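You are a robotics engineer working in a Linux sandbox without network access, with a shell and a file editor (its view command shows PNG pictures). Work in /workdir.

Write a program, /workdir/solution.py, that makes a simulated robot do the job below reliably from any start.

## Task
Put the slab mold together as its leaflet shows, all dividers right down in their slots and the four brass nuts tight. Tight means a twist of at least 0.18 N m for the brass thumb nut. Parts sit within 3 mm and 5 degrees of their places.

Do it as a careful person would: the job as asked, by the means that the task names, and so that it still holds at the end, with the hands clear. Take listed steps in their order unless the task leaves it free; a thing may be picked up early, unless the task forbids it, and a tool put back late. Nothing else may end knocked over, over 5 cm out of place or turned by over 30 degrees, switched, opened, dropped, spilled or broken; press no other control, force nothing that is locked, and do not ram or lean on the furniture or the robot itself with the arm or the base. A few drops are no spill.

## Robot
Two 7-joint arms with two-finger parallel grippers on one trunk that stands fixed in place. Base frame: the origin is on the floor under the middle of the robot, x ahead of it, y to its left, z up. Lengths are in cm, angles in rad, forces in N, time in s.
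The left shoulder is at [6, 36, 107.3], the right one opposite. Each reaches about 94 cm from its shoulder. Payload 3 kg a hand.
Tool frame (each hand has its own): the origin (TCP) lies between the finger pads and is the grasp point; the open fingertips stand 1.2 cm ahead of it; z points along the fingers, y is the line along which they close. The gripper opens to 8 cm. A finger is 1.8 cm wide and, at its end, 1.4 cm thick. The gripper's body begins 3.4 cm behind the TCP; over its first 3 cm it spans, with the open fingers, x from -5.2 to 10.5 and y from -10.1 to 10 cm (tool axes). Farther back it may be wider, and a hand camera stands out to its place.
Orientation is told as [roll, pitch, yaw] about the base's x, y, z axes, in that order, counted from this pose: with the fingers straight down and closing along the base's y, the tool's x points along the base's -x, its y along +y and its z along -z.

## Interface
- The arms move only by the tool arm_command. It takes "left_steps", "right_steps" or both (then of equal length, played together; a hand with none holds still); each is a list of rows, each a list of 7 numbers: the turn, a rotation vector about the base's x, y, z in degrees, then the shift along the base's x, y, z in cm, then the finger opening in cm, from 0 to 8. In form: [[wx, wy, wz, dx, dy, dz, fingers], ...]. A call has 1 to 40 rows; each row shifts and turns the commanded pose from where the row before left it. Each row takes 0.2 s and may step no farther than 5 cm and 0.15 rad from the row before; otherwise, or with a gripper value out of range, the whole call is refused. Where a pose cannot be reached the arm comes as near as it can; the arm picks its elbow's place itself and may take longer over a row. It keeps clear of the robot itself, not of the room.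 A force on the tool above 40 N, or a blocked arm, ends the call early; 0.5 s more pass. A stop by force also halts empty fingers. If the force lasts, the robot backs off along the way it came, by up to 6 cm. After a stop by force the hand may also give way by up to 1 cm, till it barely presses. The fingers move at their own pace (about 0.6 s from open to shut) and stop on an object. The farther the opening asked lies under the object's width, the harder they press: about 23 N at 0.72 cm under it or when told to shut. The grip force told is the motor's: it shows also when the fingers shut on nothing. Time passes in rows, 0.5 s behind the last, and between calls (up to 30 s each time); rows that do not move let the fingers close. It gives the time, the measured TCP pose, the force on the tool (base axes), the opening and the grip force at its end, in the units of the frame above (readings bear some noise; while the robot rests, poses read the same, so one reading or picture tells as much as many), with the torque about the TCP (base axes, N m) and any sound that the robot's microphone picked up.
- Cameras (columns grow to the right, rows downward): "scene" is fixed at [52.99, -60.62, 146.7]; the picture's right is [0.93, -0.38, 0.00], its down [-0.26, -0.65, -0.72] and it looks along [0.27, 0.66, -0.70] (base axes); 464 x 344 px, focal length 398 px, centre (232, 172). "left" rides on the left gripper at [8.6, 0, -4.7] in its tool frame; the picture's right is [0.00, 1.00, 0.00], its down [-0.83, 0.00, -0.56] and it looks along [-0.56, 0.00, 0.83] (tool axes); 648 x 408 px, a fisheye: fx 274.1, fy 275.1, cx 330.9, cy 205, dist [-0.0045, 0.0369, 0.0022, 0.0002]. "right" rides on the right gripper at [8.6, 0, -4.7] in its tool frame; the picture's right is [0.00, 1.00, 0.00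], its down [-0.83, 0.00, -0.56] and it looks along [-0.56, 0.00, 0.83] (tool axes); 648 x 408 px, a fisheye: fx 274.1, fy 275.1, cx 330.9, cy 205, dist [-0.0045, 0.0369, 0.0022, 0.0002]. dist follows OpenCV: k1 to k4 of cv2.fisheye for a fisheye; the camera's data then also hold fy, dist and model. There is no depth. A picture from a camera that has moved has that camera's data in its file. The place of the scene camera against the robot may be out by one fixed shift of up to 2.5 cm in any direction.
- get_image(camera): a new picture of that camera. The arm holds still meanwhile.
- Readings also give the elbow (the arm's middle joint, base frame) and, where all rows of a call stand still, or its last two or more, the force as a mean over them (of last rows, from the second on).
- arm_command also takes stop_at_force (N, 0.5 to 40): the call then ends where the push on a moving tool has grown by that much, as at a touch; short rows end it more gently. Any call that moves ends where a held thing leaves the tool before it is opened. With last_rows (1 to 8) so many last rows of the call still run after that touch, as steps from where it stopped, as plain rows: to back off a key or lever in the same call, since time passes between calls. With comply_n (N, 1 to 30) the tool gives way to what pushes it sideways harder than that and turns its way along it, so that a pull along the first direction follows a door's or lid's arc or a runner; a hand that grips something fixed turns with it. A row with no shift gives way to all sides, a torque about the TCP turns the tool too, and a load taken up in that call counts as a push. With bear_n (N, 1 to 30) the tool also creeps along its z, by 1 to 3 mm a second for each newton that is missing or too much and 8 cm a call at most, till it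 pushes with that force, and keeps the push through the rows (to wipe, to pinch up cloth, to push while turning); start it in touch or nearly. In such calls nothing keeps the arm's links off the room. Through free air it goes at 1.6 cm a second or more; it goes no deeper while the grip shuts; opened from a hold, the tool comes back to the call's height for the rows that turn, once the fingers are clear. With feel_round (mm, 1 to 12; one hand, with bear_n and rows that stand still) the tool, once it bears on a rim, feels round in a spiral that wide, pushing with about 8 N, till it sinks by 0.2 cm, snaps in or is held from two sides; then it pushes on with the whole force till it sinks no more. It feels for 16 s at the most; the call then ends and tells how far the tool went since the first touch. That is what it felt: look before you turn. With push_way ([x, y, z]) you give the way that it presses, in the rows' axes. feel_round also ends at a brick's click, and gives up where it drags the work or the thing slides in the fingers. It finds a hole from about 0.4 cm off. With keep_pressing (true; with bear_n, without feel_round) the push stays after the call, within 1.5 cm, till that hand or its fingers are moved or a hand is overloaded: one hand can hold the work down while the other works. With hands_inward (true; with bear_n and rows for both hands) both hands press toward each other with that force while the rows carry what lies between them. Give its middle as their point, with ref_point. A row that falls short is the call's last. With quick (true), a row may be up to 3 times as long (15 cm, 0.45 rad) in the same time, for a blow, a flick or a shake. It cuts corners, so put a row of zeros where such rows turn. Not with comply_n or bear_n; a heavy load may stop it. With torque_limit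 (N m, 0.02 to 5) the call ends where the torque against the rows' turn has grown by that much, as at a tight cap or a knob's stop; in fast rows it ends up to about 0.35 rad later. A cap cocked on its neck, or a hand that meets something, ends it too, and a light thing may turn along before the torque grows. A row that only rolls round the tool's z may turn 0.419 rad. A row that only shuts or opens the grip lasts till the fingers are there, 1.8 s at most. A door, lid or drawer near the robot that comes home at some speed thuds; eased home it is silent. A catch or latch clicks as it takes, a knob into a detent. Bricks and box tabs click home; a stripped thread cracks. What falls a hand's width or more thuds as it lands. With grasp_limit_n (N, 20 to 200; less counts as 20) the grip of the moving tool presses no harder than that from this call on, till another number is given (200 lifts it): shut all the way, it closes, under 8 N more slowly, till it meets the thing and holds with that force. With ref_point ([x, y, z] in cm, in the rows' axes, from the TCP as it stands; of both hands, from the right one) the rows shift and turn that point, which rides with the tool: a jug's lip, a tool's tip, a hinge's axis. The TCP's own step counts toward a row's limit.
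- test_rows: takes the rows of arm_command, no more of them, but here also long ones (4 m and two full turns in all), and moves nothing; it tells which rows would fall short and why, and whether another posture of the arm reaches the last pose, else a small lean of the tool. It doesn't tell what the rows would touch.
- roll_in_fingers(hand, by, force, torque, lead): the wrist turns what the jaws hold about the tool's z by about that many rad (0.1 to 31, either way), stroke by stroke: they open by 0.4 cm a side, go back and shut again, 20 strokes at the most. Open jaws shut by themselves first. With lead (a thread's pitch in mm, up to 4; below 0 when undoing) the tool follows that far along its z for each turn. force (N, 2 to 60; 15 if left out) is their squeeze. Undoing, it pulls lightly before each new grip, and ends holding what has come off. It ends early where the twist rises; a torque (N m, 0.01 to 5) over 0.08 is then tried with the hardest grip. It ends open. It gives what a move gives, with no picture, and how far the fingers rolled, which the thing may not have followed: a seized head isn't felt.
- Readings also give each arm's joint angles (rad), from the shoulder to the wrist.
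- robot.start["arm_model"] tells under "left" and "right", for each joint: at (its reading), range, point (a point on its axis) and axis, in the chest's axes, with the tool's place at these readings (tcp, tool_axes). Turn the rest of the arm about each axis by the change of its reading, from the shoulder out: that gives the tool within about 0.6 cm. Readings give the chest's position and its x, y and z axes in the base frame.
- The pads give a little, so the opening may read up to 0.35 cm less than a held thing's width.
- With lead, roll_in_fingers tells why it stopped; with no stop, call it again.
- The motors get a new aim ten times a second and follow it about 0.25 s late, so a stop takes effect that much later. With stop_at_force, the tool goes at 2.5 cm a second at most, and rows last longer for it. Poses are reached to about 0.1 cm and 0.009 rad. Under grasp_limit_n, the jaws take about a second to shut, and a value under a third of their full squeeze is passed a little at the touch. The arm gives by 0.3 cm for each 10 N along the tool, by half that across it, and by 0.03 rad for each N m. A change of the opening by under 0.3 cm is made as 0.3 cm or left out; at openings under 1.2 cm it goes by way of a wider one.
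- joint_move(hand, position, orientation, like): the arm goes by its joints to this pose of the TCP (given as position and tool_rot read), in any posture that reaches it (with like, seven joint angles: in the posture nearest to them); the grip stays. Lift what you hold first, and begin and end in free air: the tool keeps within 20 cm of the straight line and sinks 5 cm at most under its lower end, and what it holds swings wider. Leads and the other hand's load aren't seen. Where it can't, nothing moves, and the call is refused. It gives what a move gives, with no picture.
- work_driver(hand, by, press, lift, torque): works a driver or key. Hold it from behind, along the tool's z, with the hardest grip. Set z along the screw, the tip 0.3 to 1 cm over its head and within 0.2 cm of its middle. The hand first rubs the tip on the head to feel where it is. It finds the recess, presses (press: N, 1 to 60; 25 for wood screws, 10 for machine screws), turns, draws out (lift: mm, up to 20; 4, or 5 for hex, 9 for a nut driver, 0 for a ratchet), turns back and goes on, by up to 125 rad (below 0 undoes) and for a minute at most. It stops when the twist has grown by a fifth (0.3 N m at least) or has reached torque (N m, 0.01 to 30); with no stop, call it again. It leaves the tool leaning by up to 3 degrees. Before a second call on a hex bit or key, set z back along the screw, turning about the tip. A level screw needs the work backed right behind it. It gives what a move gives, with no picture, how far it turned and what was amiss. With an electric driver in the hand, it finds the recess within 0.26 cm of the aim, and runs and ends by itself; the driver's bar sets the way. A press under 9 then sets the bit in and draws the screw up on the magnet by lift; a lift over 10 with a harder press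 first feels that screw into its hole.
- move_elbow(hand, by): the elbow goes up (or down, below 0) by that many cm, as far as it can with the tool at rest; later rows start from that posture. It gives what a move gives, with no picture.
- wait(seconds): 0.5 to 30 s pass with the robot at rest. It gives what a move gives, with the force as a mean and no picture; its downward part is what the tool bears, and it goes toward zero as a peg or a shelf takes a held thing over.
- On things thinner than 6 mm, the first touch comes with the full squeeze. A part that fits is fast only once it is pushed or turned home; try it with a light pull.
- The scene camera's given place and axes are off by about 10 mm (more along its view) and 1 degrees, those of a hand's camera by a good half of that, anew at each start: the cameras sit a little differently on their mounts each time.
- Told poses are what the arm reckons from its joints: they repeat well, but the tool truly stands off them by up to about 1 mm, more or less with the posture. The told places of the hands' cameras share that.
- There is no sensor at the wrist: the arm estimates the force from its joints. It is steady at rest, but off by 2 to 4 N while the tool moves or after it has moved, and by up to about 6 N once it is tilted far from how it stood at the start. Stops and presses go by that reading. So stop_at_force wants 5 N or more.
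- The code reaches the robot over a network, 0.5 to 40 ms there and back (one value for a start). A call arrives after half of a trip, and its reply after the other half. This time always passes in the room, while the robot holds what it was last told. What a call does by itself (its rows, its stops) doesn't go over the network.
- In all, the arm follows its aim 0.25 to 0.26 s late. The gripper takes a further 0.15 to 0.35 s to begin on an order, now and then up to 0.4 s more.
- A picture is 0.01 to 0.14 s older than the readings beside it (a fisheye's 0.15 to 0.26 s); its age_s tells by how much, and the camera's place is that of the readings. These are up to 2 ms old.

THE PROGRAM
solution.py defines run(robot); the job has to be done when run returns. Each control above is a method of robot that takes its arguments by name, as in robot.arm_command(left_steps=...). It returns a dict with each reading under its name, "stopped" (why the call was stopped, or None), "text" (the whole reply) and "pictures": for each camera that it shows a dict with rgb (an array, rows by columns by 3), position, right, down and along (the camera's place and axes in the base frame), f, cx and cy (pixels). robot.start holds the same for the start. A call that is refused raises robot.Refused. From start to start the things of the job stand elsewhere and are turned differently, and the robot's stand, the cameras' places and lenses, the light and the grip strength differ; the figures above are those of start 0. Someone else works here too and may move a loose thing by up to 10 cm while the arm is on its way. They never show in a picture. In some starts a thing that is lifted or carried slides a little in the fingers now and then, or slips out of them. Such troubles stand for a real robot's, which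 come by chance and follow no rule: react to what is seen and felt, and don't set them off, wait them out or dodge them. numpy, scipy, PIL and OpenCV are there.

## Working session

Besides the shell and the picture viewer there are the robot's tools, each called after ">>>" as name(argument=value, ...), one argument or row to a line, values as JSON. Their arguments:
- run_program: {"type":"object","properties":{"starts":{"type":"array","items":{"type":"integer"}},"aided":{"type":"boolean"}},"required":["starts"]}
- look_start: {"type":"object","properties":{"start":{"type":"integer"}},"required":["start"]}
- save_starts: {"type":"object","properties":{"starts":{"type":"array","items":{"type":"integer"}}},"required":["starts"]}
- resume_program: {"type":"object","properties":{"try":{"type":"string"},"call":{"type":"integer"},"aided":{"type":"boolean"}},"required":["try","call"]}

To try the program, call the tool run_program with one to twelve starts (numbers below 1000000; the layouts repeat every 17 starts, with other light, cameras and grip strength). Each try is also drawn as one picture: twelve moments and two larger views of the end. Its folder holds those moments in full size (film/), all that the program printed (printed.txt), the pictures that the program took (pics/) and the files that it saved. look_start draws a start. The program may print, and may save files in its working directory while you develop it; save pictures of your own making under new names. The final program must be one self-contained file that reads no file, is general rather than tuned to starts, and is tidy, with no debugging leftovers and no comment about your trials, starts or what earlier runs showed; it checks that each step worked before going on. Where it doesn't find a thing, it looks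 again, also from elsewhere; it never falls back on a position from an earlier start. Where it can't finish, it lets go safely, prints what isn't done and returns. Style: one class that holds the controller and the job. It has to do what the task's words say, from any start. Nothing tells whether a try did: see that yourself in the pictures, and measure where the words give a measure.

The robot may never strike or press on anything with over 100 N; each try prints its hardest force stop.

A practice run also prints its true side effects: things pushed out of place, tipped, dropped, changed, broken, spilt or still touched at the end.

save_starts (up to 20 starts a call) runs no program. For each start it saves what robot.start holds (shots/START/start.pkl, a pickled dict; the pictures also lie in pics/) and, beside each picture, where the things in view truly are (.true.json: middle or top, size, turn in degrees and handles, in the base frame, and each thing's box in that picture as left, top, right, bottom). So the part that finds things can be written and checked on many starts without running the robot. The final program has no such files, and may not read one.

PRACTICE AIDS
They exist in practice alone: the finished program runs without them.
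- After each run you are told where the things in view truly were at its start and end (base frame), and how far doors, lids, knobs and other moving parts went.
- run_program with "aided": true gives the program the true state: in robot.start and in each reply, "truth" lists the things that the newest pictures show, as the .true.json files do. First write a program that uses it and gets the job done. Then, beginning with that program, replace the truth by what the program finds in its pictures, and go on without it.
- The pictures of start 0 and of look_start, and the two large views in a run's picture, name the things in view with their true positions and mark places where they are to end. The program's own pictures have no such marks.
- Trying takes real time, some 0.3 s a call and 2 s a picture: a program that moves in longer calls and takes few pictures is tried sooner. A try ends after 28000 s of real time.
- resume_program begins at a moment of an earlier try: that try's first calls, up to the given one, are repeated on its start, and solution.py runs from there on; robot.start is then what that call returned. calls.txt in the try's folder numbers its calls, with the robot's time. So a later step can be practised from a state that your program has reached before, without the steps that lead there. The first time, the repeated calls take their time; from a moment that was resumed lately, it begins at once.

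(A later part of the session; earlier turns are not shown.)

```bash
cd /workdir && cat src/a_head.py src/z_run.py; sed -n 535,560p src/e_job.py
```

```text
"""Puts the slab mold together: long walls, short walls, long dividers, cross dividers, nuts.

Each part is a small model of boxes and cylinders. Its pose comes from fitting the model's edges to the pictures
of the hand cameras, which are first calibrated on the mold's base. Lengths are in cm, angles in rad, and poses
are 4 x 4 matrices. A part's frame has its origin under its middle, x along its length, and its grooves on -y.
"""
from contextlib import suppress
from functools import partial
from itertools import product
from operator import itemgetter
from types import SimpleNamespace as Record

import cv2
import numpy as np
from scipy import ndimage
from scipy.spatial.transform import Rotation

SIDE, OTHER = {'left': 1, 'right': -1}, {'left': 'right', 'right': 'left'}
DOWN = np.diag([-1., 1, -1, 1])
AREA = (54, 104, -38, 66)
ARM, WRIST, WRIST_OFFSET = 71.9, 20.7, 8.8
TRAVEL, HEADROOM = 15.5, 10.
FINGERTIP = 1.17
TIGHT = .25
SPACING = np.array([.15, .06, .15])

TABLE, WHITE, BROWN, BLUE, YELLOW, BRASS, STEEL, WOOD, DARK, HAND, ANY, LIT = range(12)
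TOP_COLOUR = np.array([(140, 145, 145), (225, 220, 205), (140, 95, 75), (70, 110, 155), (190, 155, 55),
                       (210, 175, 70), (150, 150, 150), (150, 110, 65), (30, 20, 16), (90, 90, 90)], float)
SIDE_COLOUR = TOP_COLOUR * np.array([1, .62, .55, .55, .6, .6, .8, .6, 1, 1])[:, None]

PLATE, WALL, STUD_TOP, NUT = 2.2, 4., 7.5, 1.4
STUD_X, STUD_Y, SHORT_X, BLUE_Y, YELLOW_X = 11.25, 6.9, 9.6, 2.05, (-5.49, -1.83, 1.83, 5.49)
HOLDER_FLOOR, HOLDER_PITCH = .6, 3.28
COUNT = {'long': 2, 'short': 2, 'blue': 2, 'yellow': 4, 'nut': 4}
TAKER = {'short': 'long', 'blue': 'short', 'yellow': 'long'}
STRIDE = {'long': 1.85, 'short': 1.35, 'blue': 2.1, 'yellow': 1.4}
WALLS, DIVIDERS = ('long', 'short'), ('blue', 'yellow')
NAME = {'long': 'long wall', 'short': 'short wall', 'blue': 'long divider', 'yellow': 'cross divider', 'nut': 'nut'}

# How far a pose may be off before a fit: along, across, up, roll, pitch, yaw.
ON_TABLE = (.5, .5, .05, .006, .003, .05)
IN_HOLDER = (.5, .5, .05, .06, .003, .05)
ANYHOW = (.5, .5, .5, .15, .15, .15)
ASTRAY = (.3, .3, .3, .04, .02, .02)
GRASPED = (.3, .1, .06, .002, .004, .002)
IN_MOLD = (.08, .08, .1, .01, .005, .006)
BASE_SPREAD = (.3, .3, .04, .001, .001, .02)
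ARM_SPREAD = (.05, .05, .05, .0015, .0015, .0015)

inv, norm = np.linalg.inv, np.linalg.norm


def pose(shift=(0, 0, 0), turn=(0, 0, 0)):
    frame = np.eye(4)
    frame[:3, :3], frame[:3, 3] = Rotation.from_rotvec(turn).as_matrix(), shift
    return frame


def level(x, y, z, yaw=0.):
    return pose((x, y, z), (0, 0, yaw))


def raised(frame, height):
    return pose((0, 0, height)) @ frame


def tool(place, yaw, lean=0.):
    """A tool pose with the fingers down; a positive lean lifts the camera."""
    return level(*place, yaw) @ pose(turn=(0, lean, 0)) @ DOWN


def apply(frame, points):
    return np.asarray(points) @ frame[:3, :3].T + frame[:3, 3]


def twist(frame):
    return np.r_[frame[:3, 3], Rotation.from_matrix(frame[:3, :3]).as_rotvec()]


def heading(frame):
    return np.arctan2(frame[1, 0], frame[0, 0])


def wrapped(angle):
    return (angle + np.pi) % (2 * np.pi) - np.pi


def ramp(value, start, end):
    return np.clip((value - start) / (end - start), 0, 1)


def reversal(kind):
    """The change of pose that turns a nut upside down, or a wall's grooves to its other side."""
    return pose((0, 0, NUT), (np.pi, 0, 0)) if kind == 'nut' else pose(turn=(0, 0, np.pi))


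def told_camera(shot):
    camera = pose(shot['position'])
    camera[:3, :3] = Rotation.from_matrix(np.c_[shot['right'], shot['down'], shot['along']]).as_matrix()
    return camera


def link(frame, spread=None):
    """A pose that a fit may change, with the spread (3 shifts, 3 turns) of the belief in it; None is fixed."""
    return Record(frame=frame.copy(), belief=frame.copy(), spread=spread)


def product_of(links):
    frame = np.eye(4)
    for item in links:
        frame = frame @ item.frame
    return frame


def comb(length, y0, y1, z0, z1, cuts=()):
    """The boxes that are left of a bar after the cuts, each given as (middle, width)."""
    ends = [-length / 2] + [e for x, w in sorted(cuts) for e in (x - w / 2, x + w / 2)] + [length / 2]
    return [((a, y0, z0), (b, y1, z1)) for a, b in zip(ends[::2], ends[1::2])]


def skin_of(boxes, posts=()):
    """Points all over the outside of boxes and posts."""
    points = []
    for low, high in boxes:
        grid = np.array(list(product(*(np.linspace(a, b, int((b - a) / .6) + 2) for a, b in zip(low, high)))))
        points.extend(grid[((grid == low) | (grid == high)).any(1)])
    for (x, y, radius, foot, top, _), angle in product(posts, np.arange(24) * np.pi / 12):
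        heights = np.linspace(foot, top, int((top - foot) / .6) + 2)
        points.extend((x + radius * np.cos(angle), y + radius * np.sin(angle), z) for z in heights)
    return np.array(points)


def solid(material, sharp, blunt=(), posts=(), holes=(), rounding=0.):
    """A shape of boxes and upright posts (x, y, radius, foot, top, material), with points along its edges.

    The blunt boxes stand for chamfered or rounded parts: their crosswise edges don't show.
    """
    boxes = np.array([*sharp, *blunt], float).reshape(-1, 2, 3)
    points, tangents, outward = [], [], []
    for (number, (low, high)), axis, a, b in product(enumerate(boxes), range(3), (0, 1), (0, 1)):
        if axis == 1 and number >= len(sharp):
            continue
        across, count = [k for k in range(3) if k != axis], max(1, round((high - low)[axis] / SPACING[axis]))
        line = np.tile(low, (count, 1))
        line[:, across] += (high - low)[across] * (a, b)
        line[:, axis] += (np.arange(count) + .5) * (high - low)[axis] / count
        corners = np.dot(list(product((-1, 1), repeat=2)), np.eye(3)[across])
        beside = (line[:, None] - .01 * corners)[:, :, None]
        filled = ((beside > boxes[:, 0]) & (beside < boxes[:, 1])).all(3).any(2)
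        edge = filled.sum(1) % 2 == 1
        points.append(line[edge])
        tangents.append(np.tile(np.eye(3)[axis], (edge.sum(), 1)))
        outward.append((filled @ corners * (filled.sum(1, keepdims=True) == 1))[edge])
    for x, y, radius, z in [(*ring[:3], z) for ring in (*posts, *holes) for z in ring[3:5]]:
        angle = np.linspace(0, 2 * np.pi, int(radius * 52), endpoint=False)
        points.append(np.c_[x + radius * np.cos(angle), y + radius * np.sin(angle), z + 0 * angle])
        tangents.append(np.c_[-np.sin(angle), np.cos(angle), 0 * angle])
        outward.append(0 * points[-1])
    points = np.vstack(points)
    return Record(material=material, boxes=boxes, posts=posts, holes=holes, rounding=rounding, points=points,
                  tangents=np.vstack(tangents), outward=np.vstack(outward), skin=skin_of(boxes, posts),
                  bounds=np.array([points.min(0), points.max(0)]))


def mold_shapes():
    narrow, notches, mouths = ([(x, width) for x in YELLOW_X] for width in (.45, .42, .72))
    wide, pair = [(-SHORT_X, 1.35), (SHORT_X, 1.35)], [(-BLUE_Y, .45), (BLUE_Y, .45)]
    tab, tab_top = comb(2.6, -.15, .15, WALL, 5.4), comb(2.6, -.15, .15, 5.4, 5.9)
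    studs = [(a * STUD_X, b * STUD_Y, .3, PLATE, STUD_TOP, STEEL) for a in (-1, 1) for b in (-1, 1)]
    return {
        'base': solid(WHITE, comb(26, -8.6, 8.6, 0, PLATE), posts=studs, rounding=.1),
        'long': solid(BROWN, comb(24.4, -.3, .9, 0, WALL) + comb(24.4, -.9, -.3, 0, WALL, narrow + wide),
                      holes=[(a * STUD_X, 0, .37, 0, WALL) for a in (-1, 1)], rounding=.1),
        'short': solid(BROWN, comb(13, -.1, .6, 0, WALL) + comb(13, -.6, -.1, 0, WALL, pair), rounding=.1),
        'blue': solid(BLUE, comb(18.8, -.15, .15, 0, 1.9) + comb(18.8, -.15, .15, 1.9, 3.85, notches)
                      + comb(18.8, -.15, .15, 3.85, WALL, [(0, 18)]) + tab,
                      comb(18, -.15, .15, 3.85, WALL, mouths) + tab_top),
        'yellow': solid(YELLOW, comb(13, -.15, .15, 2, WALL) + comb(13, -.15, .15, 0, 2, pair) + tab, tab_top),
        'nut': solid(BRASS, [], posts=[(0, 0, 1.25, .4, NUT, BRASS), (0, 0, .75, 0, .4, BRASS)],
                     holes=[(0, 0, .34, 0, NUT)]),
        'holder': solid(WOOD, comb(11.2, -9.5, 9.5, 0, HOLDER_FLOOR)
                        + comb(9.6, -9.5, 9.5, HOLDER_FLOOR, 1.8, [(0, 6.4)]))}


def gripper_boxes(width, extra=0.):
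    """The gripper at an opening as boxes in the tool frame, each grown by the extra."""
    boxes = [((-1.3, -10.2, -5), (1.3, 10.2, -3.4)), ((-3, -10.2, -10), (3, 10.2, -4.2)),
             ((-5.2, -1.5, -8.2), (0, 1.5, -4.3)), ((0, -1.5, -12), (10.5, 1.5, -5.4)),
             ((7.6, -1.5, -8), (9.6, 1.5, -4.7)), ((-5, -5, -28), (5, 5, -10))]
    finger = (0, 1.4, -.7, FINGERTIP), (0, 1.7, -1.1, -.7), (.1, 2.1, -1.7, -1.1), (.3, 2.6, -3.4, -1.7)
    for side, (y0, y1, z0, z1) in product((-1, 1), finger):
        near, far = sorted(side * (width / 2 + np.array([y0, y1])))
        boxes.append(((-.9, near, z0), (.9, far, z1)))
    return np.array(boxes) + np.array([[-extra], [extra]])


def lowest(frame, boxes):
    """The height of the lowest corner of each box, given in a frame."""
    return frame[2, 3] + (boxes * frame[2, :3]).min(1).sum(1)


def posture(shape, quarter):
    """The pose in which a shape rests on a level frame after so many quarter turns about its length."""
    frame = pose(turn=(quarter * np.pi / 2, 0, 0)) @ pose((0, 0, -min(WALL, shape.bounds[1, 2]) / 2))
    return raised(frame, -lowest(frame, shape.bounds[None])[0])


def quarter_of(up):
    """The number of quarter turns about its length at which a part lies, given the upward direction in its axes."""
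    return round(np.arctan2(up[1], up[2]) / (np.pi / 2)) % 4


def cheapest(plans):
    return min((plan for plan in plans if plan and np.isfinite(plan.cost)), key=lambda plan: plan.cost, default=None)


def box_distance(points, boxes):
    """The signed distance from each point to the nearest box."""
    gap = abs(points[:, None] - boxes.mean(1)) - (boxes[:, 1] - boxes[:, 0]) / 2
    return (norm(np.maximum(gap, 0), axis=2) + np.minimum(gap.max(2), 0)).min(1)


def slab_hits(origin, directions, boxes):
    """Where rays enter each box, where they leave it, and where they enter its three slabs."""
    scale = 1 / np.where(abs(directions) < 1e-9, 1e-9, directions)[:, None]
    first, second = (boxes[:, 0] - origin) * scale, (boxes[:, 1] - origin) * scale
    entries = np.minimum(first, second)
    return entries.max(2), np.maximum(first, second).min(2), entries


def shape_hits(shape, origin, directions):
    """The depth, the normal and the material at which rays in the shape's frame meet it."""
    rows = np.arange(len(directions))
    depth, normal = np.full(len(rows), np.inf), np.zeros((len(rows), 3))
    material = np.full(len(rows), shape.material)
    if len(shape.boxes):
        enter, leave, entries = slab_hits(origin, directions, shape.boxes)
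        enter = np.where((enter < leave) & (enter > 0), enter, np.inf)
        depth, axis = enter.min(1), entries[rows, enter.argmin(1)].argmax(1)
        normal[rows, axis] = -np.sign(directions[rows, axis])
    for x, y, radius, foot, top, skin in shape.posts:
        offset, flat, rise = origin[:2] - (x, y), directions[:, :2], directions[:, 2] + 1e-12
        square, half = (flat ** 2).sum(1) + 1e-12, flat @ offset
        root = np.sqrt(np.maximum(half ** 2 - square * (offset @ offset - radius ** 2), 0))
        caps, mantle = np.sort([(foot - origin[2]) / rise, (top - origin[2]) / rise], 0), (-half - root) / square
        enter = np.maximum(caps[0], mantle)
        hit = (enter < np.minimum(caps[1], (root - half) / square)) & (enter > 0) & (enter < depth)
        outward = np.where((caps[0] > mantle)[:, None], np.outer(-np.sign(rise), (0, 0, 1)),
                           np.c_[(offset + enter[:, None] * flat) / radius, 0 * rise])
        depth[hit], normal[hit], material[hit] = enter[hit], outward[hit], skin
    spot = origin + np.where(np.isfinite(depth), depth, 0)[:, None] * directions
    for x, y, radius, _, _ in shape.holes:
        material[(norm(spot[:, :2] - (x, y), axis=1) < radius) & (abs(normal[:, 2]) > .5)] = DARK
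    if shape.material == BROWN:
        material[((spot > shape.bounds[0] + .01) & (spot < shape.bounds[1] - .01)).all(1)] = DARK
    return depth, normal, material


def cast(origin, directions, scene, table):
    """Follows rays into a list of (shape, pose); gives their depth, the index met, its material and its normal."""
    depth = np.where(directions[:, 2] < -1e-3, (table - .02 - origin[2]) / np.minimum(directions[:, 2], -1e-3), 1e4)
    index, material = np.full(len(depth), -1), np.full(len(depth), TABLE)
    normals = np.tile((0, 0, 1.), (len(depth), 1))
    for k, (shape, frame) in enumerate(scene):
        start, ways = (origin - frame[:3, 3]) @ frame[:3, :3], directions @ frame[:3, :3]
        enter, leave, _ = slab_hits(start, ways, shape.bounds[None])
        near = np.flatnonzero((enter[:, 0] < np.minimum(leave[:, 0], depth)) & (leave[:, 0] > 0))
        if len(near):
            reach, normal, skin = shape_hits(shape, start, ways[near])
            hit = reach < depth[near]
            rays = near[hit]
            depth[rays], index[rays], material[rays] = reach[hit], k, skin[hit]
            normals[rays] = normal[hit] @ frame[:3, :3].T
    return depth, index, material, normals


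def fisheye(lens, angle):
    return angle * np.polyval([*lens.dist[::-1], 1], angle ** 2)


def project(lens, points):
    """The pixels of points given in the camera's frame."""
    radius = np.hypot(points[..., 0], points[..., 1]) + 1e-12
    scale = fisheye(lens, np.arctan2(radius, points[..., 2]).clip(0, 1.6)) / radius
    return lens.centre + lens.focal * points[..., :2] * scale[..., None]


def rays_of(lens, pixels):
    """The unit directions of pixels in the camera's frame."""
    flat, angles = (pixels - lens.centre) / lens.focal, np.linspace(0, 1.6, 400)
    radius = norm(flat, axis=-1, keepdims=True) + 1e-12
    angle = np.interp(radius, fisheye(lens, angles), angles)
    return np.concatenate([np.sin(angle) * flat / radius, np.cos(angle)], -1)


def in_picture(lens, pixels):
    central = norm((pixels - lens.centre) / lens.focal, axis=-1) < 1.1
    return central & ((pixels > 5) & (pixels < lens.size - 6)).all(-1)


def tone(colour):
    """Colours on a scale on which a shadow shifts all three channels alike."""
    return np.log(np.maximum(colour, 0) + 25)


def colour_classes(image):
    """How much each pixel of a balanced picture looks like each material, from 0 to 255."""
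    smooth = cv2.GaussianBlur(image, (0, 0), .8)
    log = np.log(smooth + 6)
    red, blue = log[..., 0] - log[..., 1], log[..., 2] - log[..., 1]
    tint, hue, light = np.hypot(red, blue), np.degrees(np.arctan2(-blue, red)), smooth.mean(2) / 144
    classes = {ANY: np.maximum(ramp(tint, .1, .16), ramp(light, 1.2, 1.35)),
               LIT: ramp(light, .7, .9),
               WHITE: ramp(tint, .24, .18) * ramp(light, 1.12, 1.3),
               BROWN: ramp(tint, .14, .22) * ramp(hue, 5, 15) * ramp(hue, 52, 44),
               BLUE: ramp(-red, .08, .14) * ramp(blue - red, .05, .15),
               YELLOW: ramp(tint, .3, .5) * ramp(hue, 62, 70) * ramp(hue, 110, 100),
               WOOD: ramp(tint, .2, .3) * ramp(hue, 30, 40) * ramp(hue, 80, 70)}
    classes[BRASS] = np.maximum(classes[YELLOW], ramp(light, 1.15, 1.35) * ramp(abs(hue - 85), 35, 25))
    return {material: np.uint8(255 * share) for material, share in classes.items()}



    def work(self):
        """Does the job. Where it can't go on, it frees the hands and prints what is left."""
        if not any(self.survey() for _ in range(3)):
            print('Not done: nothing is put together, as the base is not to be seen.')
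            return
        steps = list(self.steps())
        try:
            while steps:
                self.persist(steps[0][1])
                steps.pop(0)
            print('The mold is put together and its nuts are tight.')
        except (RuntimeError, self.robot.Refused) as reason:
            print(f'Not done ({reason}):', ', '.join(name for name, _ in steps))
            with suppress(RuntimeError, self.robot.Refused):
                self.free_hands()
        with suppress(InterruptedError):
            self.park(*SIDE)


def run(robot):
    MoldBuilder(robot).work()
        yield 'putting the mold back', partial(self.slide_base, self.home, .25)
```

```bash
cd /workdir && cat src/d_move.py
```

```text
    # ------------------------------------------------------------------ moving

    @staticmethod
    def check(condition, mishap):
        """Breaks off the present attempt unless the condition holds."""
        if not condition:
            raise InterruptedError(mishap)

    def wrist_middle(self, hand, frame):
        """The yaw at which the wrist stands in the middle of its range, for a tool at this place."""
        x, y, _ = frame[:3, 3] - self.shoulder[hand]
        return np.arctan2(y, x) - .8 * SIDE[hand]

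    def attitude(self, hand, frame):
        """A tool pose as place, tilt and yaw, with the yaw counted the way round that the wrist can go."""
        axis = np.cross((0, 0, 1), -frame[:3, 2])
        tilt = axis * np.arccos(min(1, -frame[2, 2])) / max(norm(axis), 1e-9)
        middle = self.wrist_middle(hand, frame)
        return np.r_[frame[:3, 3], tilt, middle + wrapped(heading(pose(turn=-tilt) @ frame @ DOWN) - middle)]

    def spare_reach(self, hand, frame):
        """By how much the arm could stretch farther at this tool pose."""
        x, y, z = (self.shoulder[hand] - frame[:3, 3]) @ frame[:3, :3]
        return ARM - np.hypot(np.hypot(x, y) - WRIST_OFFSET, z + WRIST)

    def within_reach(self, hand, frame):
        """The tool pose, drawn toward the shoulder as far as the arm's reach asks."""
        step = pose(.01 * (self.shoulder[hand] - frame[:3, 3]) * (1, 1, 0))
        while self.spare_reach(hand, frame) < 1.5:
            frame = step @ frame
        return frame

    def follow(self, hand, poses, opening=None, **options):
        """Moves through tool poses, one a row; tells whether the move ran to its end."""
        self.opening[hand] = self.opening[hand] if opening is None else opening
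        rows = [np.r_[np.degrees(twist(after @ inv(before))[3:]), (after - before)[:3, 3], self.opening[hand]].tolist()
                for before, after in zip([self.aim[hand]] + poses, poses)]
        for first in range(0, len(rows), 40):
            self.reading = self.robot.arm_command(**{hand + '_steps': rows[first:first + 40]}, **options)
            if self.reading['stopped']:
                break
        miss = twist(inv(poses[-1]) @ self.tool_pose(hand))
        arrived = not self.reading['stopped'] and norm(miss[:3]) < .6 and norm(miss[3:]) < .1
        cut_short = self.reading['stopped'] or ('out of reach' in self.reading['text'] and not arrived)
        self.aim[hand] = self.tool_pose(hand) if cut_short else poses[-1]
        if part := self.load(hand):
            self.check(self.holds(part), f'a {NAME[part.kind]} slipped out of the fingers')
        return arrived

    def holds(self, part):
        """Whether the fingers are still on the part."""
        return self.reading[part.carrier + '_grip_width'] > .55 * part.width

    def move(self, hand, goal, opening=None, step=3.5, **options):
        start, end = self.attitude(hand, self.aim[hand]), self.attitude(hand, goal)
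        way = end - start
        count = int(max(norm(way[:3]) / step, (norm(way[3:6]) + abs(way[6])) / .14)) + 1
        poses = [pose(a[:3], a[3:6]) @ level(0, 0, 0, a[6]) @ DOWN for a in np.linspace(start, end, count + 1)[1:]]
        return self.follow(hand, poses, opening, **options)

    def grip(self, hand, opening):
        self.follow(hand, [self.aim[hand]] * 7, opening)
        return self.reading[hand + '_grip_width']

    def overhead(self, hand, frame):
        """The tool pose, raised if need be till the hand and its load pass over everything."""
        bottom = lowest(frame, gripper_boxes(8)).min()
        if part := self.load(hand):
            bottom = min(bottom, lowest(frame @ self.in_hand(part), part.shape.bounds[None])[0])
        return raised(frame, max(0, self.table + TRAVEL - frame[2, 3], self.table + HEADROOM - bottom))

    def rise(self, hand):
        goal = self.overhead(hand, self.aim[hand])
        way = (goal - self.aim[hand])[2, 3]
        return way < .05 or (self.move(hand, raised(self.aim[hand], min(way, 1.5)), step=.5, stop_at_force=20)
                             and self.move(hand, goal, step=1.5))

    def travel(self, hand, goal, opening=None):
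        """Goes to a pose over the top of everything; larger turns are made near the robot, where there is room."""
        self.park(OTHER[hand])
        self.parked.discard(hand)
        if not self.rise(hand):
            return False
        start, over = self.aim[hand], self.overhead(hand, goal)
        stops = [over, goal]
        if norm(twist(inv(start) @ goal)[3:]) > .3:
            out = (start[:2, 3] + goal[:2, 3]) / 2 - self.shoulder[hand][:2]
            middle = np.r_[self.shoulder[hand][:2] + out * np.clip(norm(out), 58, 69) / norm(out),
                           max(start[2, 3], over[2, 3])]
            stops = [self.within_reach(hand, pose(middle - frame[:3, 3]) @ frame) for frame in (start, goal)] + stops
        return all(self.move(hand, stop, opening) for stop in stops if not np.allclose(stop, self.aim[hand]))

    def park(self, *hands):
        """Takes hands out of the way, to their own side, and gives the arms their natural posture again."""
        for hand in set(hands) - self.parked:
            place = [62, 46 * SIDE[hand], self.table + 24]
            self.rise(hand)
            try:
                self.reading = self.robot.joint_move(hand=hand, position=place, orientation=[0, 0, 0],
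                                                     like=[0, .2, 0, 2.1, 0, .8, 0])
                self.aim[hand] = self.tool_pose(hand) if self.reading['stopped'] else tool(place, 0)
            except self.robot.Refused:
                self.move(hand, tool(place, 0))
            self.parked.add(hand)

    # ------------------------------------------------------------------ planning

    def obstacles(self, *left_out):
        """Points on everything that stands about, but for the things left out and those in a hand."""
        points = [self.clutter]
        for thing in self.things:
            if not isinstance(thing.carrier, str) and all(thing is not other for other in left_out):
                points.append(apply(self.where(thing), thing.shape.skin))
        return np.vstack(points)

    def pose_cost(self, hand, frame, opening, obstacles, give=0.):
        """How awkward a tool pose is for the reach, the wrist and the room; the obstacles may give way so far."""
        spare = self.spare_reach(hand, frame)
        if spare < .8 or frame[2, 2] > -.4 or opening > 8:
            return np.inf
        boxes, turned = gripper_boxes(opening), abs(self.attitude(hand, frame)[6] - self.wrist_middle(hand, frame))
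        heights = lowest(frame, boxes) - self.table
        if turned > 2.7 or heights[:6].min() < .8 or heights.min() < -.25:
            return np.inf
        local = apply(inv(frame), obstacles)
        room = box_distance(local[(abs(local + (0, 0, 12)) < (11.5, 11.2, 14.1)).all(1)], boxes).min(initial=9)
        if room < .1 - give:
            return np.inf
        return .4 * max(0, 3.5 - spare) ** 2 + .2 * turned + 4 * max(0, turned - 2.3) + 6 * max(0, .9 - room) ** 2

    def failures(self, frame):
        """The cost of trying a tool pose again at which the hand has failed before."""
        return 4 * sum(abs(frame - failed).max() < .3 for failed in self.failed_picks)

    def grasps(self, part):
        """The ways to take a part as it lies: by its faces or, if it lies flat, by its top and bottom edges.

        Each has a cost, a tool pose in the part's frame, and the turn by which the closing fingers bring the part
        into line. By a ready grasp it can go into its slot, by a tipping one a nut can be turned toward upright,
        and one near an end lets its giver hold the part out to the other hand.
        """
        nut, wall, roll = part.kind == 'nut', part.kind in WALLS, np.arctan2(*self.where(part)[2, 1:3])
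        offsets = (0,) if nut else np.arange(-4, 5) * STRIDE[part.kind]
        for quarter in [quarter_of(self.where(part)[2])] if nut else range(4):
            flat, lying = quarter % 2, posture(part.shape, quarter)
            yaws = np.arange(0, 2 * np.pi, np.pi / 12 if nut and not flat else np.pi) + nut * np.pi / 2
            slants = [(tilt, wrapped(quarter * np.pi / 2 + tilt - roll)) for tilt in np.arange(-3, 4) / 5]
            turns = [(8 * abs(tilt) + (20 if flat else 6) * abs(slant), (slant, 0, 0))
                     for tilt, slant in slants if abs(slant) < (.3 if flat else .65)]
            if wall and not quarter and abs(roll) < .1:
                turns += [(20 * abs(skew), (0, 0, skew)) for skew in np.arange(-4, 5) / 4 if skew]
            turns = [(0, (0, 0, 0))] if nut else turns
            for offset, yaw, lean in product(offsets, yaws, np.radians(np.arange(-35, 46, 5))) if turns else ():
                tab = part.kind in DIVIDERS and not (offset or quarter)
                height = lying[2, 3] + WALL * (not quarter) - .8 + 1.6 * tab
                if nut or flat:
                    tips = .15 if not nut else .25 if quarter == 2 else .45
                    height = tips + (FINGERTIP - .3) * np.cos(lean) + .9 * abs(np.sin(lean))
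                frame = inv(lying) @ tool((offset, 0, height), yaw, lean) @ pose((0, 0, -.3))
                outer = flat and -.4 < lean < -.15 and frame[0, 3] * np.sign(frame[0, 0]) > 5.3
                giver = outer and ('right' if frame[2, 1] > 0 else 'left')
                tipping = nut and quarter and abs(lean) > .4 and (quarter == 2 or frame[2, 2] < 0)
                for cost, turn in turns:
                    yield Record(cost=cost + .5 * abs(offset) + max(3 * lean, -4 * lean), pose=frame, turn=turn,
                                 quarter=quarter, flat=flat, lean=lean, giver=giver, tipping=tipping, give=.5 * tab,
                                 ready=tab or (not quarter and (nut or wall)))

    @staticmethod
    def span(part, frame, clearance=0.):
        """The opening at which fingers at this pose in the part's frame go round it."""
        x, y, z = apply(inv(frame), part.shape.skin).T
        span = 2 * abs(y[(abs(x) < 1.1) & (z < FINGERTIP + .2)]).max(initial=0)
        return max(.55, span) + clearance if clearance else span

    def plan(self, part, grasps, goals, hands=SIDE):
        """The cheapest way to take a part by one of the grasps and set it at one of the goals (cost, pose)."""
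        here, others, best = self.where(part), self.obstacles(part), Record(cost=np.inf)
        around, place_costs = np.vstack([others, apply(here, part.shape.skin)]), {}
        there = others if part.slot is None else self.obstacles(self.base, *self.fitted())
        least = min((extra for extra, _ in goals), default=np.inf)
        covered = part.slot is None and any(self.room(part, raised(here, lift), others) < .2 for lift in range(2, 8))
        for grasp, hand in product(sorted(grasps, key=lambda grasp: grasp.cost), hands):
            if grasp.cost + least >= best.cost:
                break
            turned = pose(grasp.pose[:3, 3], grasp.turn) @ pose(-grasp.pose[:3, 3])
            frame = here @ turned @ grasp.pose
            if self.spare_reach(hand, frame) < .8 or (grasp.turn[2] and self.room(part, here @ turned, others) < .7):
                continue
            openings = [self.span(part, turned @ grasp.pose, clearance) for clearance in (.9, .45)]
            cost, opening = min((self.pose_cost(hand, frame, opening, around, grasp.give) + extra, opening)
                                for opening, extra in zip(openings, (0, 1)))
            cost += grasp.cost + self.failures(frame)
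            for k, (extra, goal) in enumerate(goals):
                key = hand, k, id(grasp.pose)
                if cost + extra < best.cost and key not in place_costs:
                    place_costs[key] = self.pose_cost(hand, goal @ grasp.pose, self.span(part, grasp.pose, .9), there)
                if cost + extra + place_costs.get(key, np.inf) < best.cost:
                    best = Record(cost=cost + extra + place_costs[key], part=part, start=here, goal=goal, hand=hand,
                                  grasp=grasp, frame=frame, opening=opening, handover=None)
        best.cost += 25 * covered
        return cheapest([best])

    def plan_handover(self, part, goals):
        """The cheapest way to pick up a flat part near one end and pass it to the hand that sets it at a goal."""
        plans, grasps, others = [], list(self.grasps(part)), self.obstacles(part)
        for giver, sense in product(SIDE, (1, -1)):
            meeting = pose((68, 0, self.table + 20), (0, -1.15, 0)) @ level(0, 0, 0, sense * SIDE[giver] * np.pi / 2)
            fitting = [grasp for grasp in grasps if grasp.giver == giver and sense * grasp.pose[0, 3] > 0]
            plan = self.plan(part, fitting, [(8, meeting)], [giver])
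            offsets, height = (np.arange(3) * STRIDE[part.kind], 3.5) if part.kind in WALLS else ([0], 5.1)
            for offset, (extra, goal) in product(offsets, goals) if plan else ():
                grasp = tool((-sense * offset, 0, height), np.pi * (sense < 0))
                cost = extra + offset + self.pose_cost(OTHER[giver], goal @ grasp, self.span(part, grasp, .9), others)
                plans.append(Record(**{**vars(plan), 'cost': plan.cost + cost, 'goal': goal,
                                       'handover': Record(hand=OTHER[giver], meeting=meeting, pose=grasp)}))
        return cheapest(plans)

    def rated_places(self, part, quarter, places):
        """Adds to the cost of each place (cost, pose) how awkward it is to take the part from there; the best first.

        Places like those to which parts have been moved before cost more.
        """
        others, rated, ways = self.obstacles(part), [], []
        for grasp, hand in product(self.grasps(self.thing(part.kind, posture(part.shape, quarter))), SIDE):
            onward = grasp.giver == hand or grasp.tipping
            if norm(grasp.turn) < .01 and (onward or not grasp.lean):
                cost = grasp.cost + (0 if onward or grasp.ready else 15)
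                ways.append((cost, hand, grasp.pose, self.span(part, grasp.pose, .9)))
        ways.sort(key=itemgetter(0))
        for extra, frame in places:
            least, near = 40, others[norm(others[:, :2] - frame[:2, 3], axis=1) < 25]
            for cost, hand, grasp, opening in ways:
                if cost < least:
                    least = min(least, cost + self.pose_cost(hand, frame @ grasp, opening, near))
            extra += sum(8 / (1 + norm((frame - tried) * (2, 2, 2, .1)) ** 2) for tried in self.tried_places)
            rated.append((extra + least, frame))
        return sorted(rated, key=itemgetter(0))

    def plan_shift(self, part, avoid):
        """The cheapest way to carry a part to a free place, lying as it does."""
        grasps, plans = list(self.grasps(part)), []
        for quarter in {grasp.quarter for grasp in grasps}:
            goals = self.resting_places(part, quarter, avoid)
            goals = self.rated_places(part, quarter, goals) if quarter else goals
            plans.append(self.plan(part, [grasp for grasp in grasps if grasp.quarter == quarter], goals[:30]))
        return cheapest(plans)

    def plan_tip(self, nut):
        """The cheapest way to take a nut that lies wrong and set it down tipped over toward upright."""
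        quarter, plans = quarter_of(self.where(nut)[2]), []
        places = self.resting_places(nut, 1.15 if quarter == 2 else .3)[:80]
        for grasp in self.grasps(nut):
            spins = [pose(turn=(0, 0, turn - np.arctan2(*grasp.pose[1::-1, 1]))) for turn in (0, np.pi)]
            goals = [(cost, frame @ spin) for (cost, frame), spin in product(places, spins)
                     if quarter == 2 or spin[0, 0] > 0]
            plans.append(grasp.tipping and self.plan(nut, [grasp], goals))
        return cheapest(plans)

    def drag_places(self, part):
        """The free places (cost, pose) to which a part could be drawn over the table, the best first."""
        here, others, quarter, places = self.where(part), self.obstacles(part), quarter_of(self.where(part)[2]), []
        lying = posture(part.shape, quarter)
        for way in np.array(list(product(np.arange(-15, 15.1, 1.5), np.arange(-15, 15.1, 1.5), [0]))):
            goal = level(*((here @ inv(lying))[:2, 3] + way[:2]), self.table, heading(here)) @ lying
            if 2 < norm(way) < 16 and self.margin(part, goal) > 1.5 and self.room(part, goal, others) > .5:
                steps = np.outer(np.arange(.5, norm(way), .5), way / norm(way))
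                rubbing = sum(self.room(part, pose(step) @ here, others) < .25 for step in steps)
                places.append((.3 * norm(way) + rubbing, goal))
        return self.rated_places(part, quarter, places)

    def plan_drag(self, part):
        """The cheapest way to press the shut fingers on a part and draw it to a place where it can be taken."""
        here, others, goals = self.where(part), self.obstacles(part), self.drag_places(part)[:25]
        skin, middle, best = apply(here, part.shape.skin), min(WALL, part.shape.bounds[1, 2]) / 2, Record(cost=99)
        spots, turns, leans = (0, -.35, .35, -.7, .7), np.arange(12) * np.pi / 6, (0, -.35, .35)
        for hand, along, turn, lean in product(SIDE, spots, turns, leans):
            spot = along * part.shape.bounds[1, 0], 0, middle
            under = norm(skin[:, :2] - apply(here, spot)[:2], axis=1) < 1.5
            frame = tool((*apply(here, spot)[:2], skin[under, 2].max() + FINGERTIP), heading(here) + turn, lean)
            cost = 6 * abs(along) + 4 * abs(lean) + self.pose_cost(hand, frame, 0, others) + self.failures(frame)
            for extra, goal in goals:
                if cost + extra < best.cost:
                    way = (apply(goal, spot) - apply(here, spot)) * (1, 1, 0)
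                    fall = 0, 0, apply(goal, part.shape.skin)[:, 2].max() - skin[under, 2].max()
                    extra += max(self.pose_cost(hand, pose(share * (way + fall)) @ frame, 0, others)
                                 for share in (.3, .65, 1))
                    if cost + extra < best.cost:
                        best = Record(cost=cost + extra, part=part, hand=hand, frame=frame, way=way)
        return best if best.cost < 99 else None

    @staticmethod
    def room(thing, frame, points):
        """How far the nearest of the points is from a thing at this pose."""
        local, bounds = apply(inv(frame), points), thing.shape.bounds
        near = ((local > bounds[0] - 5) & (local < bounds[1] + 5)).all(1)
        return box_distance(local[near], bounds[None]).min(initial=5)

    def resting_places(self, part, quarter=0, avoid=()):
        """Free places (cost, pose) to set a part down within easy reach, clear of the base poses to avoid."""
        here, others, lying, places = self.where(part), self.obstacles(part), posture(part.shape, quarter), []
        nut = part.kind == 'nut'
        for x, y in product(np.arange(60, 83, 2.), np.arange(*AREA[2:], 2.)):
            near = others[norm(others[:, :2] - (x, y), axis=1) < part.shape.bounds[1, 0] + 5]
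            spare = sorted(self.spare_reach(hand, tool((x, y, self.table + 3), 0)) for hand in SIDE)
            for yaw in np.arange(1 if nut and not quarter else 8) * np.pi / 8 if spare[1] > 1.5 else ():
                frame = level(x, y, self.table, yaw) @ lying
                room = min(self.room(part, frame, near), self.margin(part, frame) - 1.5)
                if room > .8 and not self.in_way(part, frame, avoid):
                    cost = .1 * norm((frame - here)[:2, 3]) + max(0, 4 - room) + max(0, 5 - spare[nut or not quarter])
                    places += [(cost, level(x, y, self.table, yaw + turn) @ lying) for turn in (0, np.pi)]
        if part.kind == 'short' and avoid and not quarter:
            taken = [other.link.frame[1, 3] for other in self.things if other.carrier is self.base]
            places += [(-3, self.where(self.base) @ level(0, y, PLATE, turn)) for y in (-2, 2) for turn in (0, np.pi)
                       if all(abs(y - other) > 2.5 for other in taken)]
        return sorted(places, key=itemgetter(0))

    def in_way(self, thing, frame, base_poses):
        """Whether a thing at this pose would touch the base at one of these poses."""
        points = apply(frame, thing.shape.skin)
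        return any(self.room(self.base, base, points) < 1 for base in base_poses)
```

```bash
cd /workdir && cat dev/build.py dev/tail.py; ls -d */ | head -40; ls tries 2>/dev/null | tail -20
```

```text
"""build.py [key=value ...]: solution.py = src + dev tail; 'final' builds the clean program"""
import sys,glob,os
src=''.join(open(f).read() for f in sorted(glob.glob('/workdir/src/[a-y]_*.py')))
open('/workdir/dev/sol.py','w').write(src)
if sys.argv[1:]==['final']: out=src+open('/workdir/src/z_run.py').read()
else:
    cfg={}
    for a in sys.argv[1:]:
        k,v=a.split('='); cfg[k]=int(v) if v.lstrip('-').isdigit() else v
    if 'resume' in cfg:
        r,k=cfg['resume'].split(':'); cfg['resume']=f'/workdir/runs/{r}/ck{k}.pkl'
        import pickle; print('resume try',r,'call',pickle.load(open(cfg['resume'],'rb'))['_call'])
    extra=open(cfg['extra']).read() if 'extra' in cfg else ''
    out=src+open('/workdir/dev/tail.py').read().replace('#CFG#',repr(cfg)).replace('#EXTRA#',extra)
compile(out,'solution.py','exec'); open('/workdir/solution.py','w').write(out)


# ---- development tail (never part of the final program)
import pickle, time, traceback, os
CFG = #CFG#
np.set_printoptions(precision=2, suppress=True, linewidth=200)
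LOG = open('log.txt', 'w')
START = int(os.getcwd().split('start')[-1]) if 'start' in os.getcwd() else 0
RNG = np.random.default_rng(START + 1000 * CFG.get('seed', 0))
class Proxy:
    def __init__(s, r): s.r, s.start, s.n, s.t, s.pic = r, r.start, 0, 0, 0; s.Refused = r.Refused; s.truth = []; s.seen = []; s.drop = None
    def __getattr__(s, name):
        def call(**k):
            if name == 'arm_command' and s.drop and s.drop[0] + '_steps' in k and len(k) == 1 + ('stop_at_force' in k and k['stop_at_force'] == 20):
                hand, left, width = s.drop; rows = [list(r) for r in k[hand + '_steps']]
                if left >= len(rows) or not np.any(np.array(rows)[:, :6]): s.drop[1] = max(0, left - len(rows))
                else:
                    s.drop = None; rows = (rows + [[0] * 7] * 3)[:min(left + 3, 40)]
                    for r in rows[left:]: r[6] = max(1.3, width + .8)
                    call(**{hand + '_steps': rows}); r = dict(call(**{hand + '_steps': [[0] * 7] * 6})); r['stopped'] = 'dev drop'
                    log('DEVDROP at', r[hand + '_position']); return r
            s.n += 1
            try: r = getattr(s.r, name)(**k)
            except s.Refused as e: log('REFUSED', name, e); raise
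            s.t = r.get('time', s.t)
            if name == 'get_image':
                s.pic = s.n; t = r.get('truth') or []; s.truth = t if isinstance(t, list) else sum(t.values(), [])
                s.seen = [o for o in s.seen if not any(o['name'] == t['name'] and norm(np.subtract(o['centre'], t['centre'])) < .25 for t in s.truth)] + s.truth
            if name == 'roll_in_fingers': log('  rolled', r[k['hand'] + '_position'], r[k['hand'] + '_ft_force'], r['text'][r['text'].find('fingers rolled'):][16:40].replace('\n', ' '))
            if 'push_way' in k: log('  dragged to', [r[h + '_position'] for h in SIDE if h + '_steps' in k], [r[h + '_ft_force'] for h in SIDE if h + '_steps' in k])
            if r.get('stopped') and 'as much as was asked' not in r['stopped'] and "force's line" not in r['stopped'][:60]: log('STOP', name, r['stopped'][:170])
            extra = [l for l in r.get('text', '').split('\n') if name != 'get_image' and l.strip() and not l.startswith(('left_', 'right_', 'chest', 'time:')) and 'joints allow' not in l and not l.startswith(('fingers rolled', 'strokes')) and 'stops so far' not in l and not l.startswith('truth') and not (r.get('stopped') and r['stopped'] in l)]
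            if extra: log('TEXT', ' | '.join(extra)[:400])
            return r
        return call
PX = None
def log(*a):
    LOG.write('%d %.0fs %s\n' % (PX.n, PX.t, ' '.join(str(x) for x in a))); LOG.flush()
def print(*a): log('PRINT', *a)
def tw(T): return (twist(T) * [1, 1, 1, 57.3, 57.3, 57.3]).round(2)
def wrap(name, show=None, before=None):
    f = getattr(MoldBuilder, name)
    def g(self, *a, **k):
        if before: before(self, *a, **k)
        r = f(self, *a, **k)
        try: show and show(self, r, *a, **k)
        except Exception as e: log('logfail', name, repr(e))
        return r
    setattr(MoldBuilder, name, g)
def s_fit(m, ms, views, things, searches=None): m._ms = ms
def fm(a): return '[' + ' '.join('%.2f' % x for x in np.ravel(a)) + ']'
TN = {'long': 'long mold', 'short': 'short mold', 'blue': 'long div', 'yellow': 'cross div', 'nut': 'nut', 'base': 'mold base', 'holder': 'holder'}
def tilt(m, p): return np.degrees(np.arccos(np.clip(m.where(p)[2, 2], -1, 1)))
def terr(m, p, truth=None):
    c = apply(m.where(p), p.shape.bounds.mean(0)); ts = [t for t in truth or PX.truth if TN[p.kind] in t['name']]
    if not ts: return ''
    t = min(ts, key=lambda t: norm(c - t['centre']))
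    return ' E%s y%.1f t%s/%.0f' % (fm(c - t['centre']), t['yaw'] if p.kind == 'nut' else (np.degrees(heading(m.where(p))) - t['yaw'] + 90) % 180 - 90, t['tilt'], tilt(m, p))
def draw(m, views):
    if not CFG.get('draw', 1): return
    os.makedirs('fit', exist_ok=True)
    for v in views:
        im = cv2.resize(np.uint8((v.rgb * v.balance).clip(0, 255)), None, fx=2, fy=2, interpolation=cv2.INTER_CUBIC)
        for e in m._ms:
            if e.view is v:
                for u, x, w in zip(e.found - e.across * e.miss[:, None], e.miss, e.weight):
                    cv2.circle(im, tuple(int(c) for c in (u + .5) * 2), 1, (0, 0, 255) if w < .2 else (0, 255, 0) if abs(x) < 1 else (255, 0, 0), -1)
        cv2.imwrite('fit/%d_%s.jpg' % (v._n, v.hand), im[:, :, ::-1])
def s_measure(m, r, views, parts, *a, **k):
    p = parts[0]
    rel = tw(p.link.frame if not isinstance(p.carrier, str) else inv(p.link.belief) @ p.link.frame)
    out = '%s[%s] m%.2f n%d %s' % (p.kind, p.carrier if isinstance(p.carrier, str) else 'T' if p.carrier is None else 'B', p.match, p.shown, fm(rel))
    log('  measure', r, out + terr(m, p), *['%s%.0f/%d!' % (t.kind[0], 100 * t.match, t.shown) for t in parts[1:] if not t.matches and t.shown > 15])
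    draw(m, views)
def desc(p):
    g = p.grasp
    return '%s %s cost %.1f open %.1f' % (p.part.kind, p.hand, p.cost, p.opening) + ''.join(' %s%.0f' % (n, v) for n, v in (('off', g.pose[0, 3]), ('lean', g.lean * 57.3), ('skew', g.turn[2] * 57.3), ('slant', g.turn[0] * 57.3), ('roll', p.frame[2, 1] * 57.3), ('q', g.quarter)) if abs(v) > .6) + ' HANDOVER' * (p.handover is not None) + ' at ' + fm(p.frame[:3, 3])
def dump_views(m, views, rest, name):
    os.makedirs('dump', exist_ok=True)
    d = {k: v for k, v in m.__dict__.items() if k not in ('robot', '_ms', 'reading', 'shapes')}
    d['reading'] = {k: v for k, v in m.reading.items() if k != 'pictures'}; d['_truth'] = PX.truth; d['_seen'] = PX.seen
    vs = [Record(**{**v.__dict__, 'rgb': cv2.imencode('.png', v.rgb)[1], 'classes': None, 'known': None, 'depth': None}) for v in views]
    class Pk(pickle.Pickler):
        def persistent_id(s, o): return next((k for k, sh in m.shapes.items() if o is sh), None)
    with open('dump/%04d%s.pkl' % (PX.n, name), 'wb') as fh: Pk(fh).dump((d, vs, *rest))
def s_search(m, r):
    out = []
    for kind in TN:
        ts = [t for t in PX.seen if TN[kind] in t['name']]; ps = [p for p in m.things if p.kind == kind]
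        cs = [apply(m.where(p), p.shape.bounds.mean(0)) for p in ps]
        out += ['UNSEEN %s %s t%s' % (kind, fm(t['centre']), t['tilt']) for t in ts if not any(norm(c - t['centre']) < .5 for c in cs)]
        out += ['GHOST %s %s' % (kind, fm(c)) for c in cs if ts and not any(norm(c - t['centre']) < .5 for t in ts)]
    log('SEARCH done; missing', m.missing(), *out); m._call = PX.n; dump(m, 'cks%d.pkl' % PX.n)
def s_stray(m, r, views, kind, place):
    p = m.things[-1]
    log('STRAY', r, kind, fm(place[:2]), *(['m%.2f c%.2f' % (p.match, p.colour), 'B' if p.carrier else 'T', fm(apply(m.where(p), p.shape.bounds.mean(0))), terr(m, p, PX.seen)] if r else []))
    if r: draw(m, views[-5:])
def s_shut(m, r, part, hand, grasp):
    if r and CFG.get('drops') and PX.drops < CFG.get('maxdrops', 5) and abs(grasp[2, 1]) < .5 and part.kind in CFG.get('kinds', 'long,short,blue,yellow,nut').split('/')[START % len(CFG.get('kinds', '').split('/'))] and RNG.random() < CFG['drops'] / 100:
        PX.drop = [hand, int(RNG.choice([RNG.integers(4, 12), RNG.integers(12, 16), RNG.integers(16, 22)], p=[.3, .45, .25])), part.width]; PX.drops += 1
def b_search(m): PX.seen = []; PX.drop = None
wrap('fit', s_fit); wrap('measure', s_measure, lambda m, views, things, *a, **k: CFG.get('dump') and dump_views(m, views, (things, (a, k)), ''))
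wrap('approach', lambda m, r, plan: r or (log('REPLAN'), dump(m, 'cks%d.pkl' % PX.n)), lambda m, plan: log('approach', desc(plan)))
wrap('look', lambda m, r, *a: r.__dict__.update(_n=PX.pic, _bal=m.balance[r.hand]))
wrap('line_up', lambda m, r, part, frame: log('  lined up', r, fm(m.miss(part, frame))))
wrap('lower', lambda m, r, part, frame: log('  lowered', r, fm(m.miss(part, frame)), 'h %.2f' % (frame[2, 3] - m.table - PLATE), 'F', m.reading[part.carrier + '_ft_force']))
wrap('grip', lambda m, r, hand, opening: log('grip', hand, '%.1f' % opening, r, m.reading[hand + '_gripper_force'], 'z %.2f' % (m.reading[hand + '_position'][2] - m.table)))
wrap('follow', lambda m, r, hand, poses, *a, **k: r or (k.get('stop_at_force', 20) != 20 and m.reading['stopped']) or log('NOT ARRIVED', hand, fm(poses[-1][:3, 3]), fm(tw(inv(poses[-1]) @ m.tool_pose(hand))), m.reading[hand + '_joint angles'], m.reading[hand + '_ft_force']))
wrap('take_stock', lambda m, r, v: log('found', 'missing', m.missing(), 'table %.2f' % m.table, ' '.join('%s(%.0f,%.0f)%.0f' % (t.kind[0], *m.where(t)[:2, 3], 100 * t.match) for t in m.things if t.slot is None)))
wrap('wiggle', lambda m, r, part, seat, size: log('  wiggled', size, fm(m.miss(part, seat)), 'F', m.reading[part.carrier + '_ft_force']))
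wrap('insert', lambda m, r, part, seat: log('INSERT', part.kind, r, 0, fm(m.miss(part, seat))))
wrap('start_nut', lambda m, r, part, seat: log('INSERT', part.kind, r, 0, fm(m.miss(part, seat).mean(0))))
wrap('press_home', lambda m, r, hand, part, seat: log('PRESS', part.kind, r, '%.2f' % (lowest(m.tool_pose(hand), gripper_boxes(m.opening[hand])).min() - seat[2, 3] - part.shape.bounds[1, 2]), 'F', m.reading[hand + '_ft_force']))
wrap('steady', lambda m, r, part, view: r or log('UNSTEADY', part.kind, m.reading[part.carrier + '_grip_width']))
wrap('regrip', None, lambda m, part: log('REGRIP')); wrap('hand_over', lambda m, r, plan: log('HANDED OVER'), lambda m, plan: log('HANDOVER'))
wrap('set_down', None, lambda m, part, frame: log('set down', part.kind, fm(frame[:3, 3])))
wrap('shut_on', s_shut); wrap('put_in', lambda m, r, *a: setattr(PX, 'drop', None)); wrap('let_go', lambda m, r, *a: setattr(PX, 'drop', None))
wrap('line_up', None, lambda m, *a: setattr(PX, 'drop', None))
wrap('search', s_search, b_search)
wrap('drag', None, lambda m, p: log('DRAG', p.part.kind, p.hand, 'cost %.1f' % p.cost, 'at', fm(p.frame[:3, 3]), 'lean %.0f' % (57.3 * p.frame[2, 0]), 'way', fm(p.way)))
wrap('turned_round', lambda m, r, part, view: r and log('TURNED ROUND', part.kind, part.support))
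wrap('tighten', lambda m, r, hand, slot: log('TIGHT', r))
wrap('find_stray', s_stray, lambda m, views, kind, place: dump_views(m, views, (kind, place), 's'))
wrap('find_mold', None, lambda m, views: dump_views(m, views, (None, None), 'a'))
def b_dip(m, part): PX.dip = [m.where(part), m.aim[part.carrier], []]
def s_dipmove(m, r, hand, goal, *a, **k):
    if getattr(PX, '__dict__', {}).get('dip'):
        start, top, out = PX.dip; t = twist(inv(raised(start, (goal - top)[2, 3])) @ m.where(m.load(hand))); out.append('%d/%d' % (round(100 * t[2]), round(1000 * t[4])))
def s_dip(m, r, part): log('  DIP', r, *PX.dip[2]); PX.dip = None
wrap('dip', s_dip, b_dip); wrap('move', s_dipmove); wrap('shift', None, lambda m, *a: (setattr(m, '_call', PX.n), dump(m, 'cks%d.pkl' % PX.n)))
#EXTRA#
def dump(m, name):
    d = {k: v for k, v in m.__dict__.items() if k not in ('robot', 'reading', 'view', '_ms')}
    pickle.dump(d, open(name, 'wb'))
def run(robot):
    import builtins
    global PX
    PX = Proxy(robot); PX.drops = 0; t0 = time.time(); first = 0; name = 'survey'
    try:
        if CFG.get('resume'):
            m = MoldBuilder.__new__(MoldBuilder); m.__dict__.update(pickle.load(open(CFG['resume'], 'rb')))
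            m.robot, m.reading, first, PX.n = PX, robot.start, m._step, m._call
            m.shapes = mold_shapes(); m.__dict__.setdefault('tried_places', [])
            for t in m.things: t.shape = m.shapes[t.kind]
        else:
            m = MoldBuilder(PX); assert any(m.survey() for _ in range(3))
        for k, (name, step) in enumerate(m.steps()):
            if k < first: continue
            m._step, m._call = k, PX.n; dump(m, 'ck%d.pkl' % k); log('=== STEP', k, name)
            if k == CFG.get('stop') or time.time() - t0 > CFG.get('real', 1e9): break
            m.persist(step)
        else: name = 'ALL DONE'; m.park(*SIDE)
        if CFG.get('then'): globals()[CFG['then']](m)
    except Exception as e:
        log('FAILED', traceback.format_exc()[-700:]); name += ' ' + repr(e)
    import resource; log('end', name, 'MB', resource.getrusage(0).ru_maxrss // 1000); builtins.print(name, 'real %.0f' % (time.time() - t0))
dev/
pics/
runs/
shots/
src/
src_v1/
src_v2/
src_v2b/
src_v3/
src_v4/
src_v5/
start0/
v/
```

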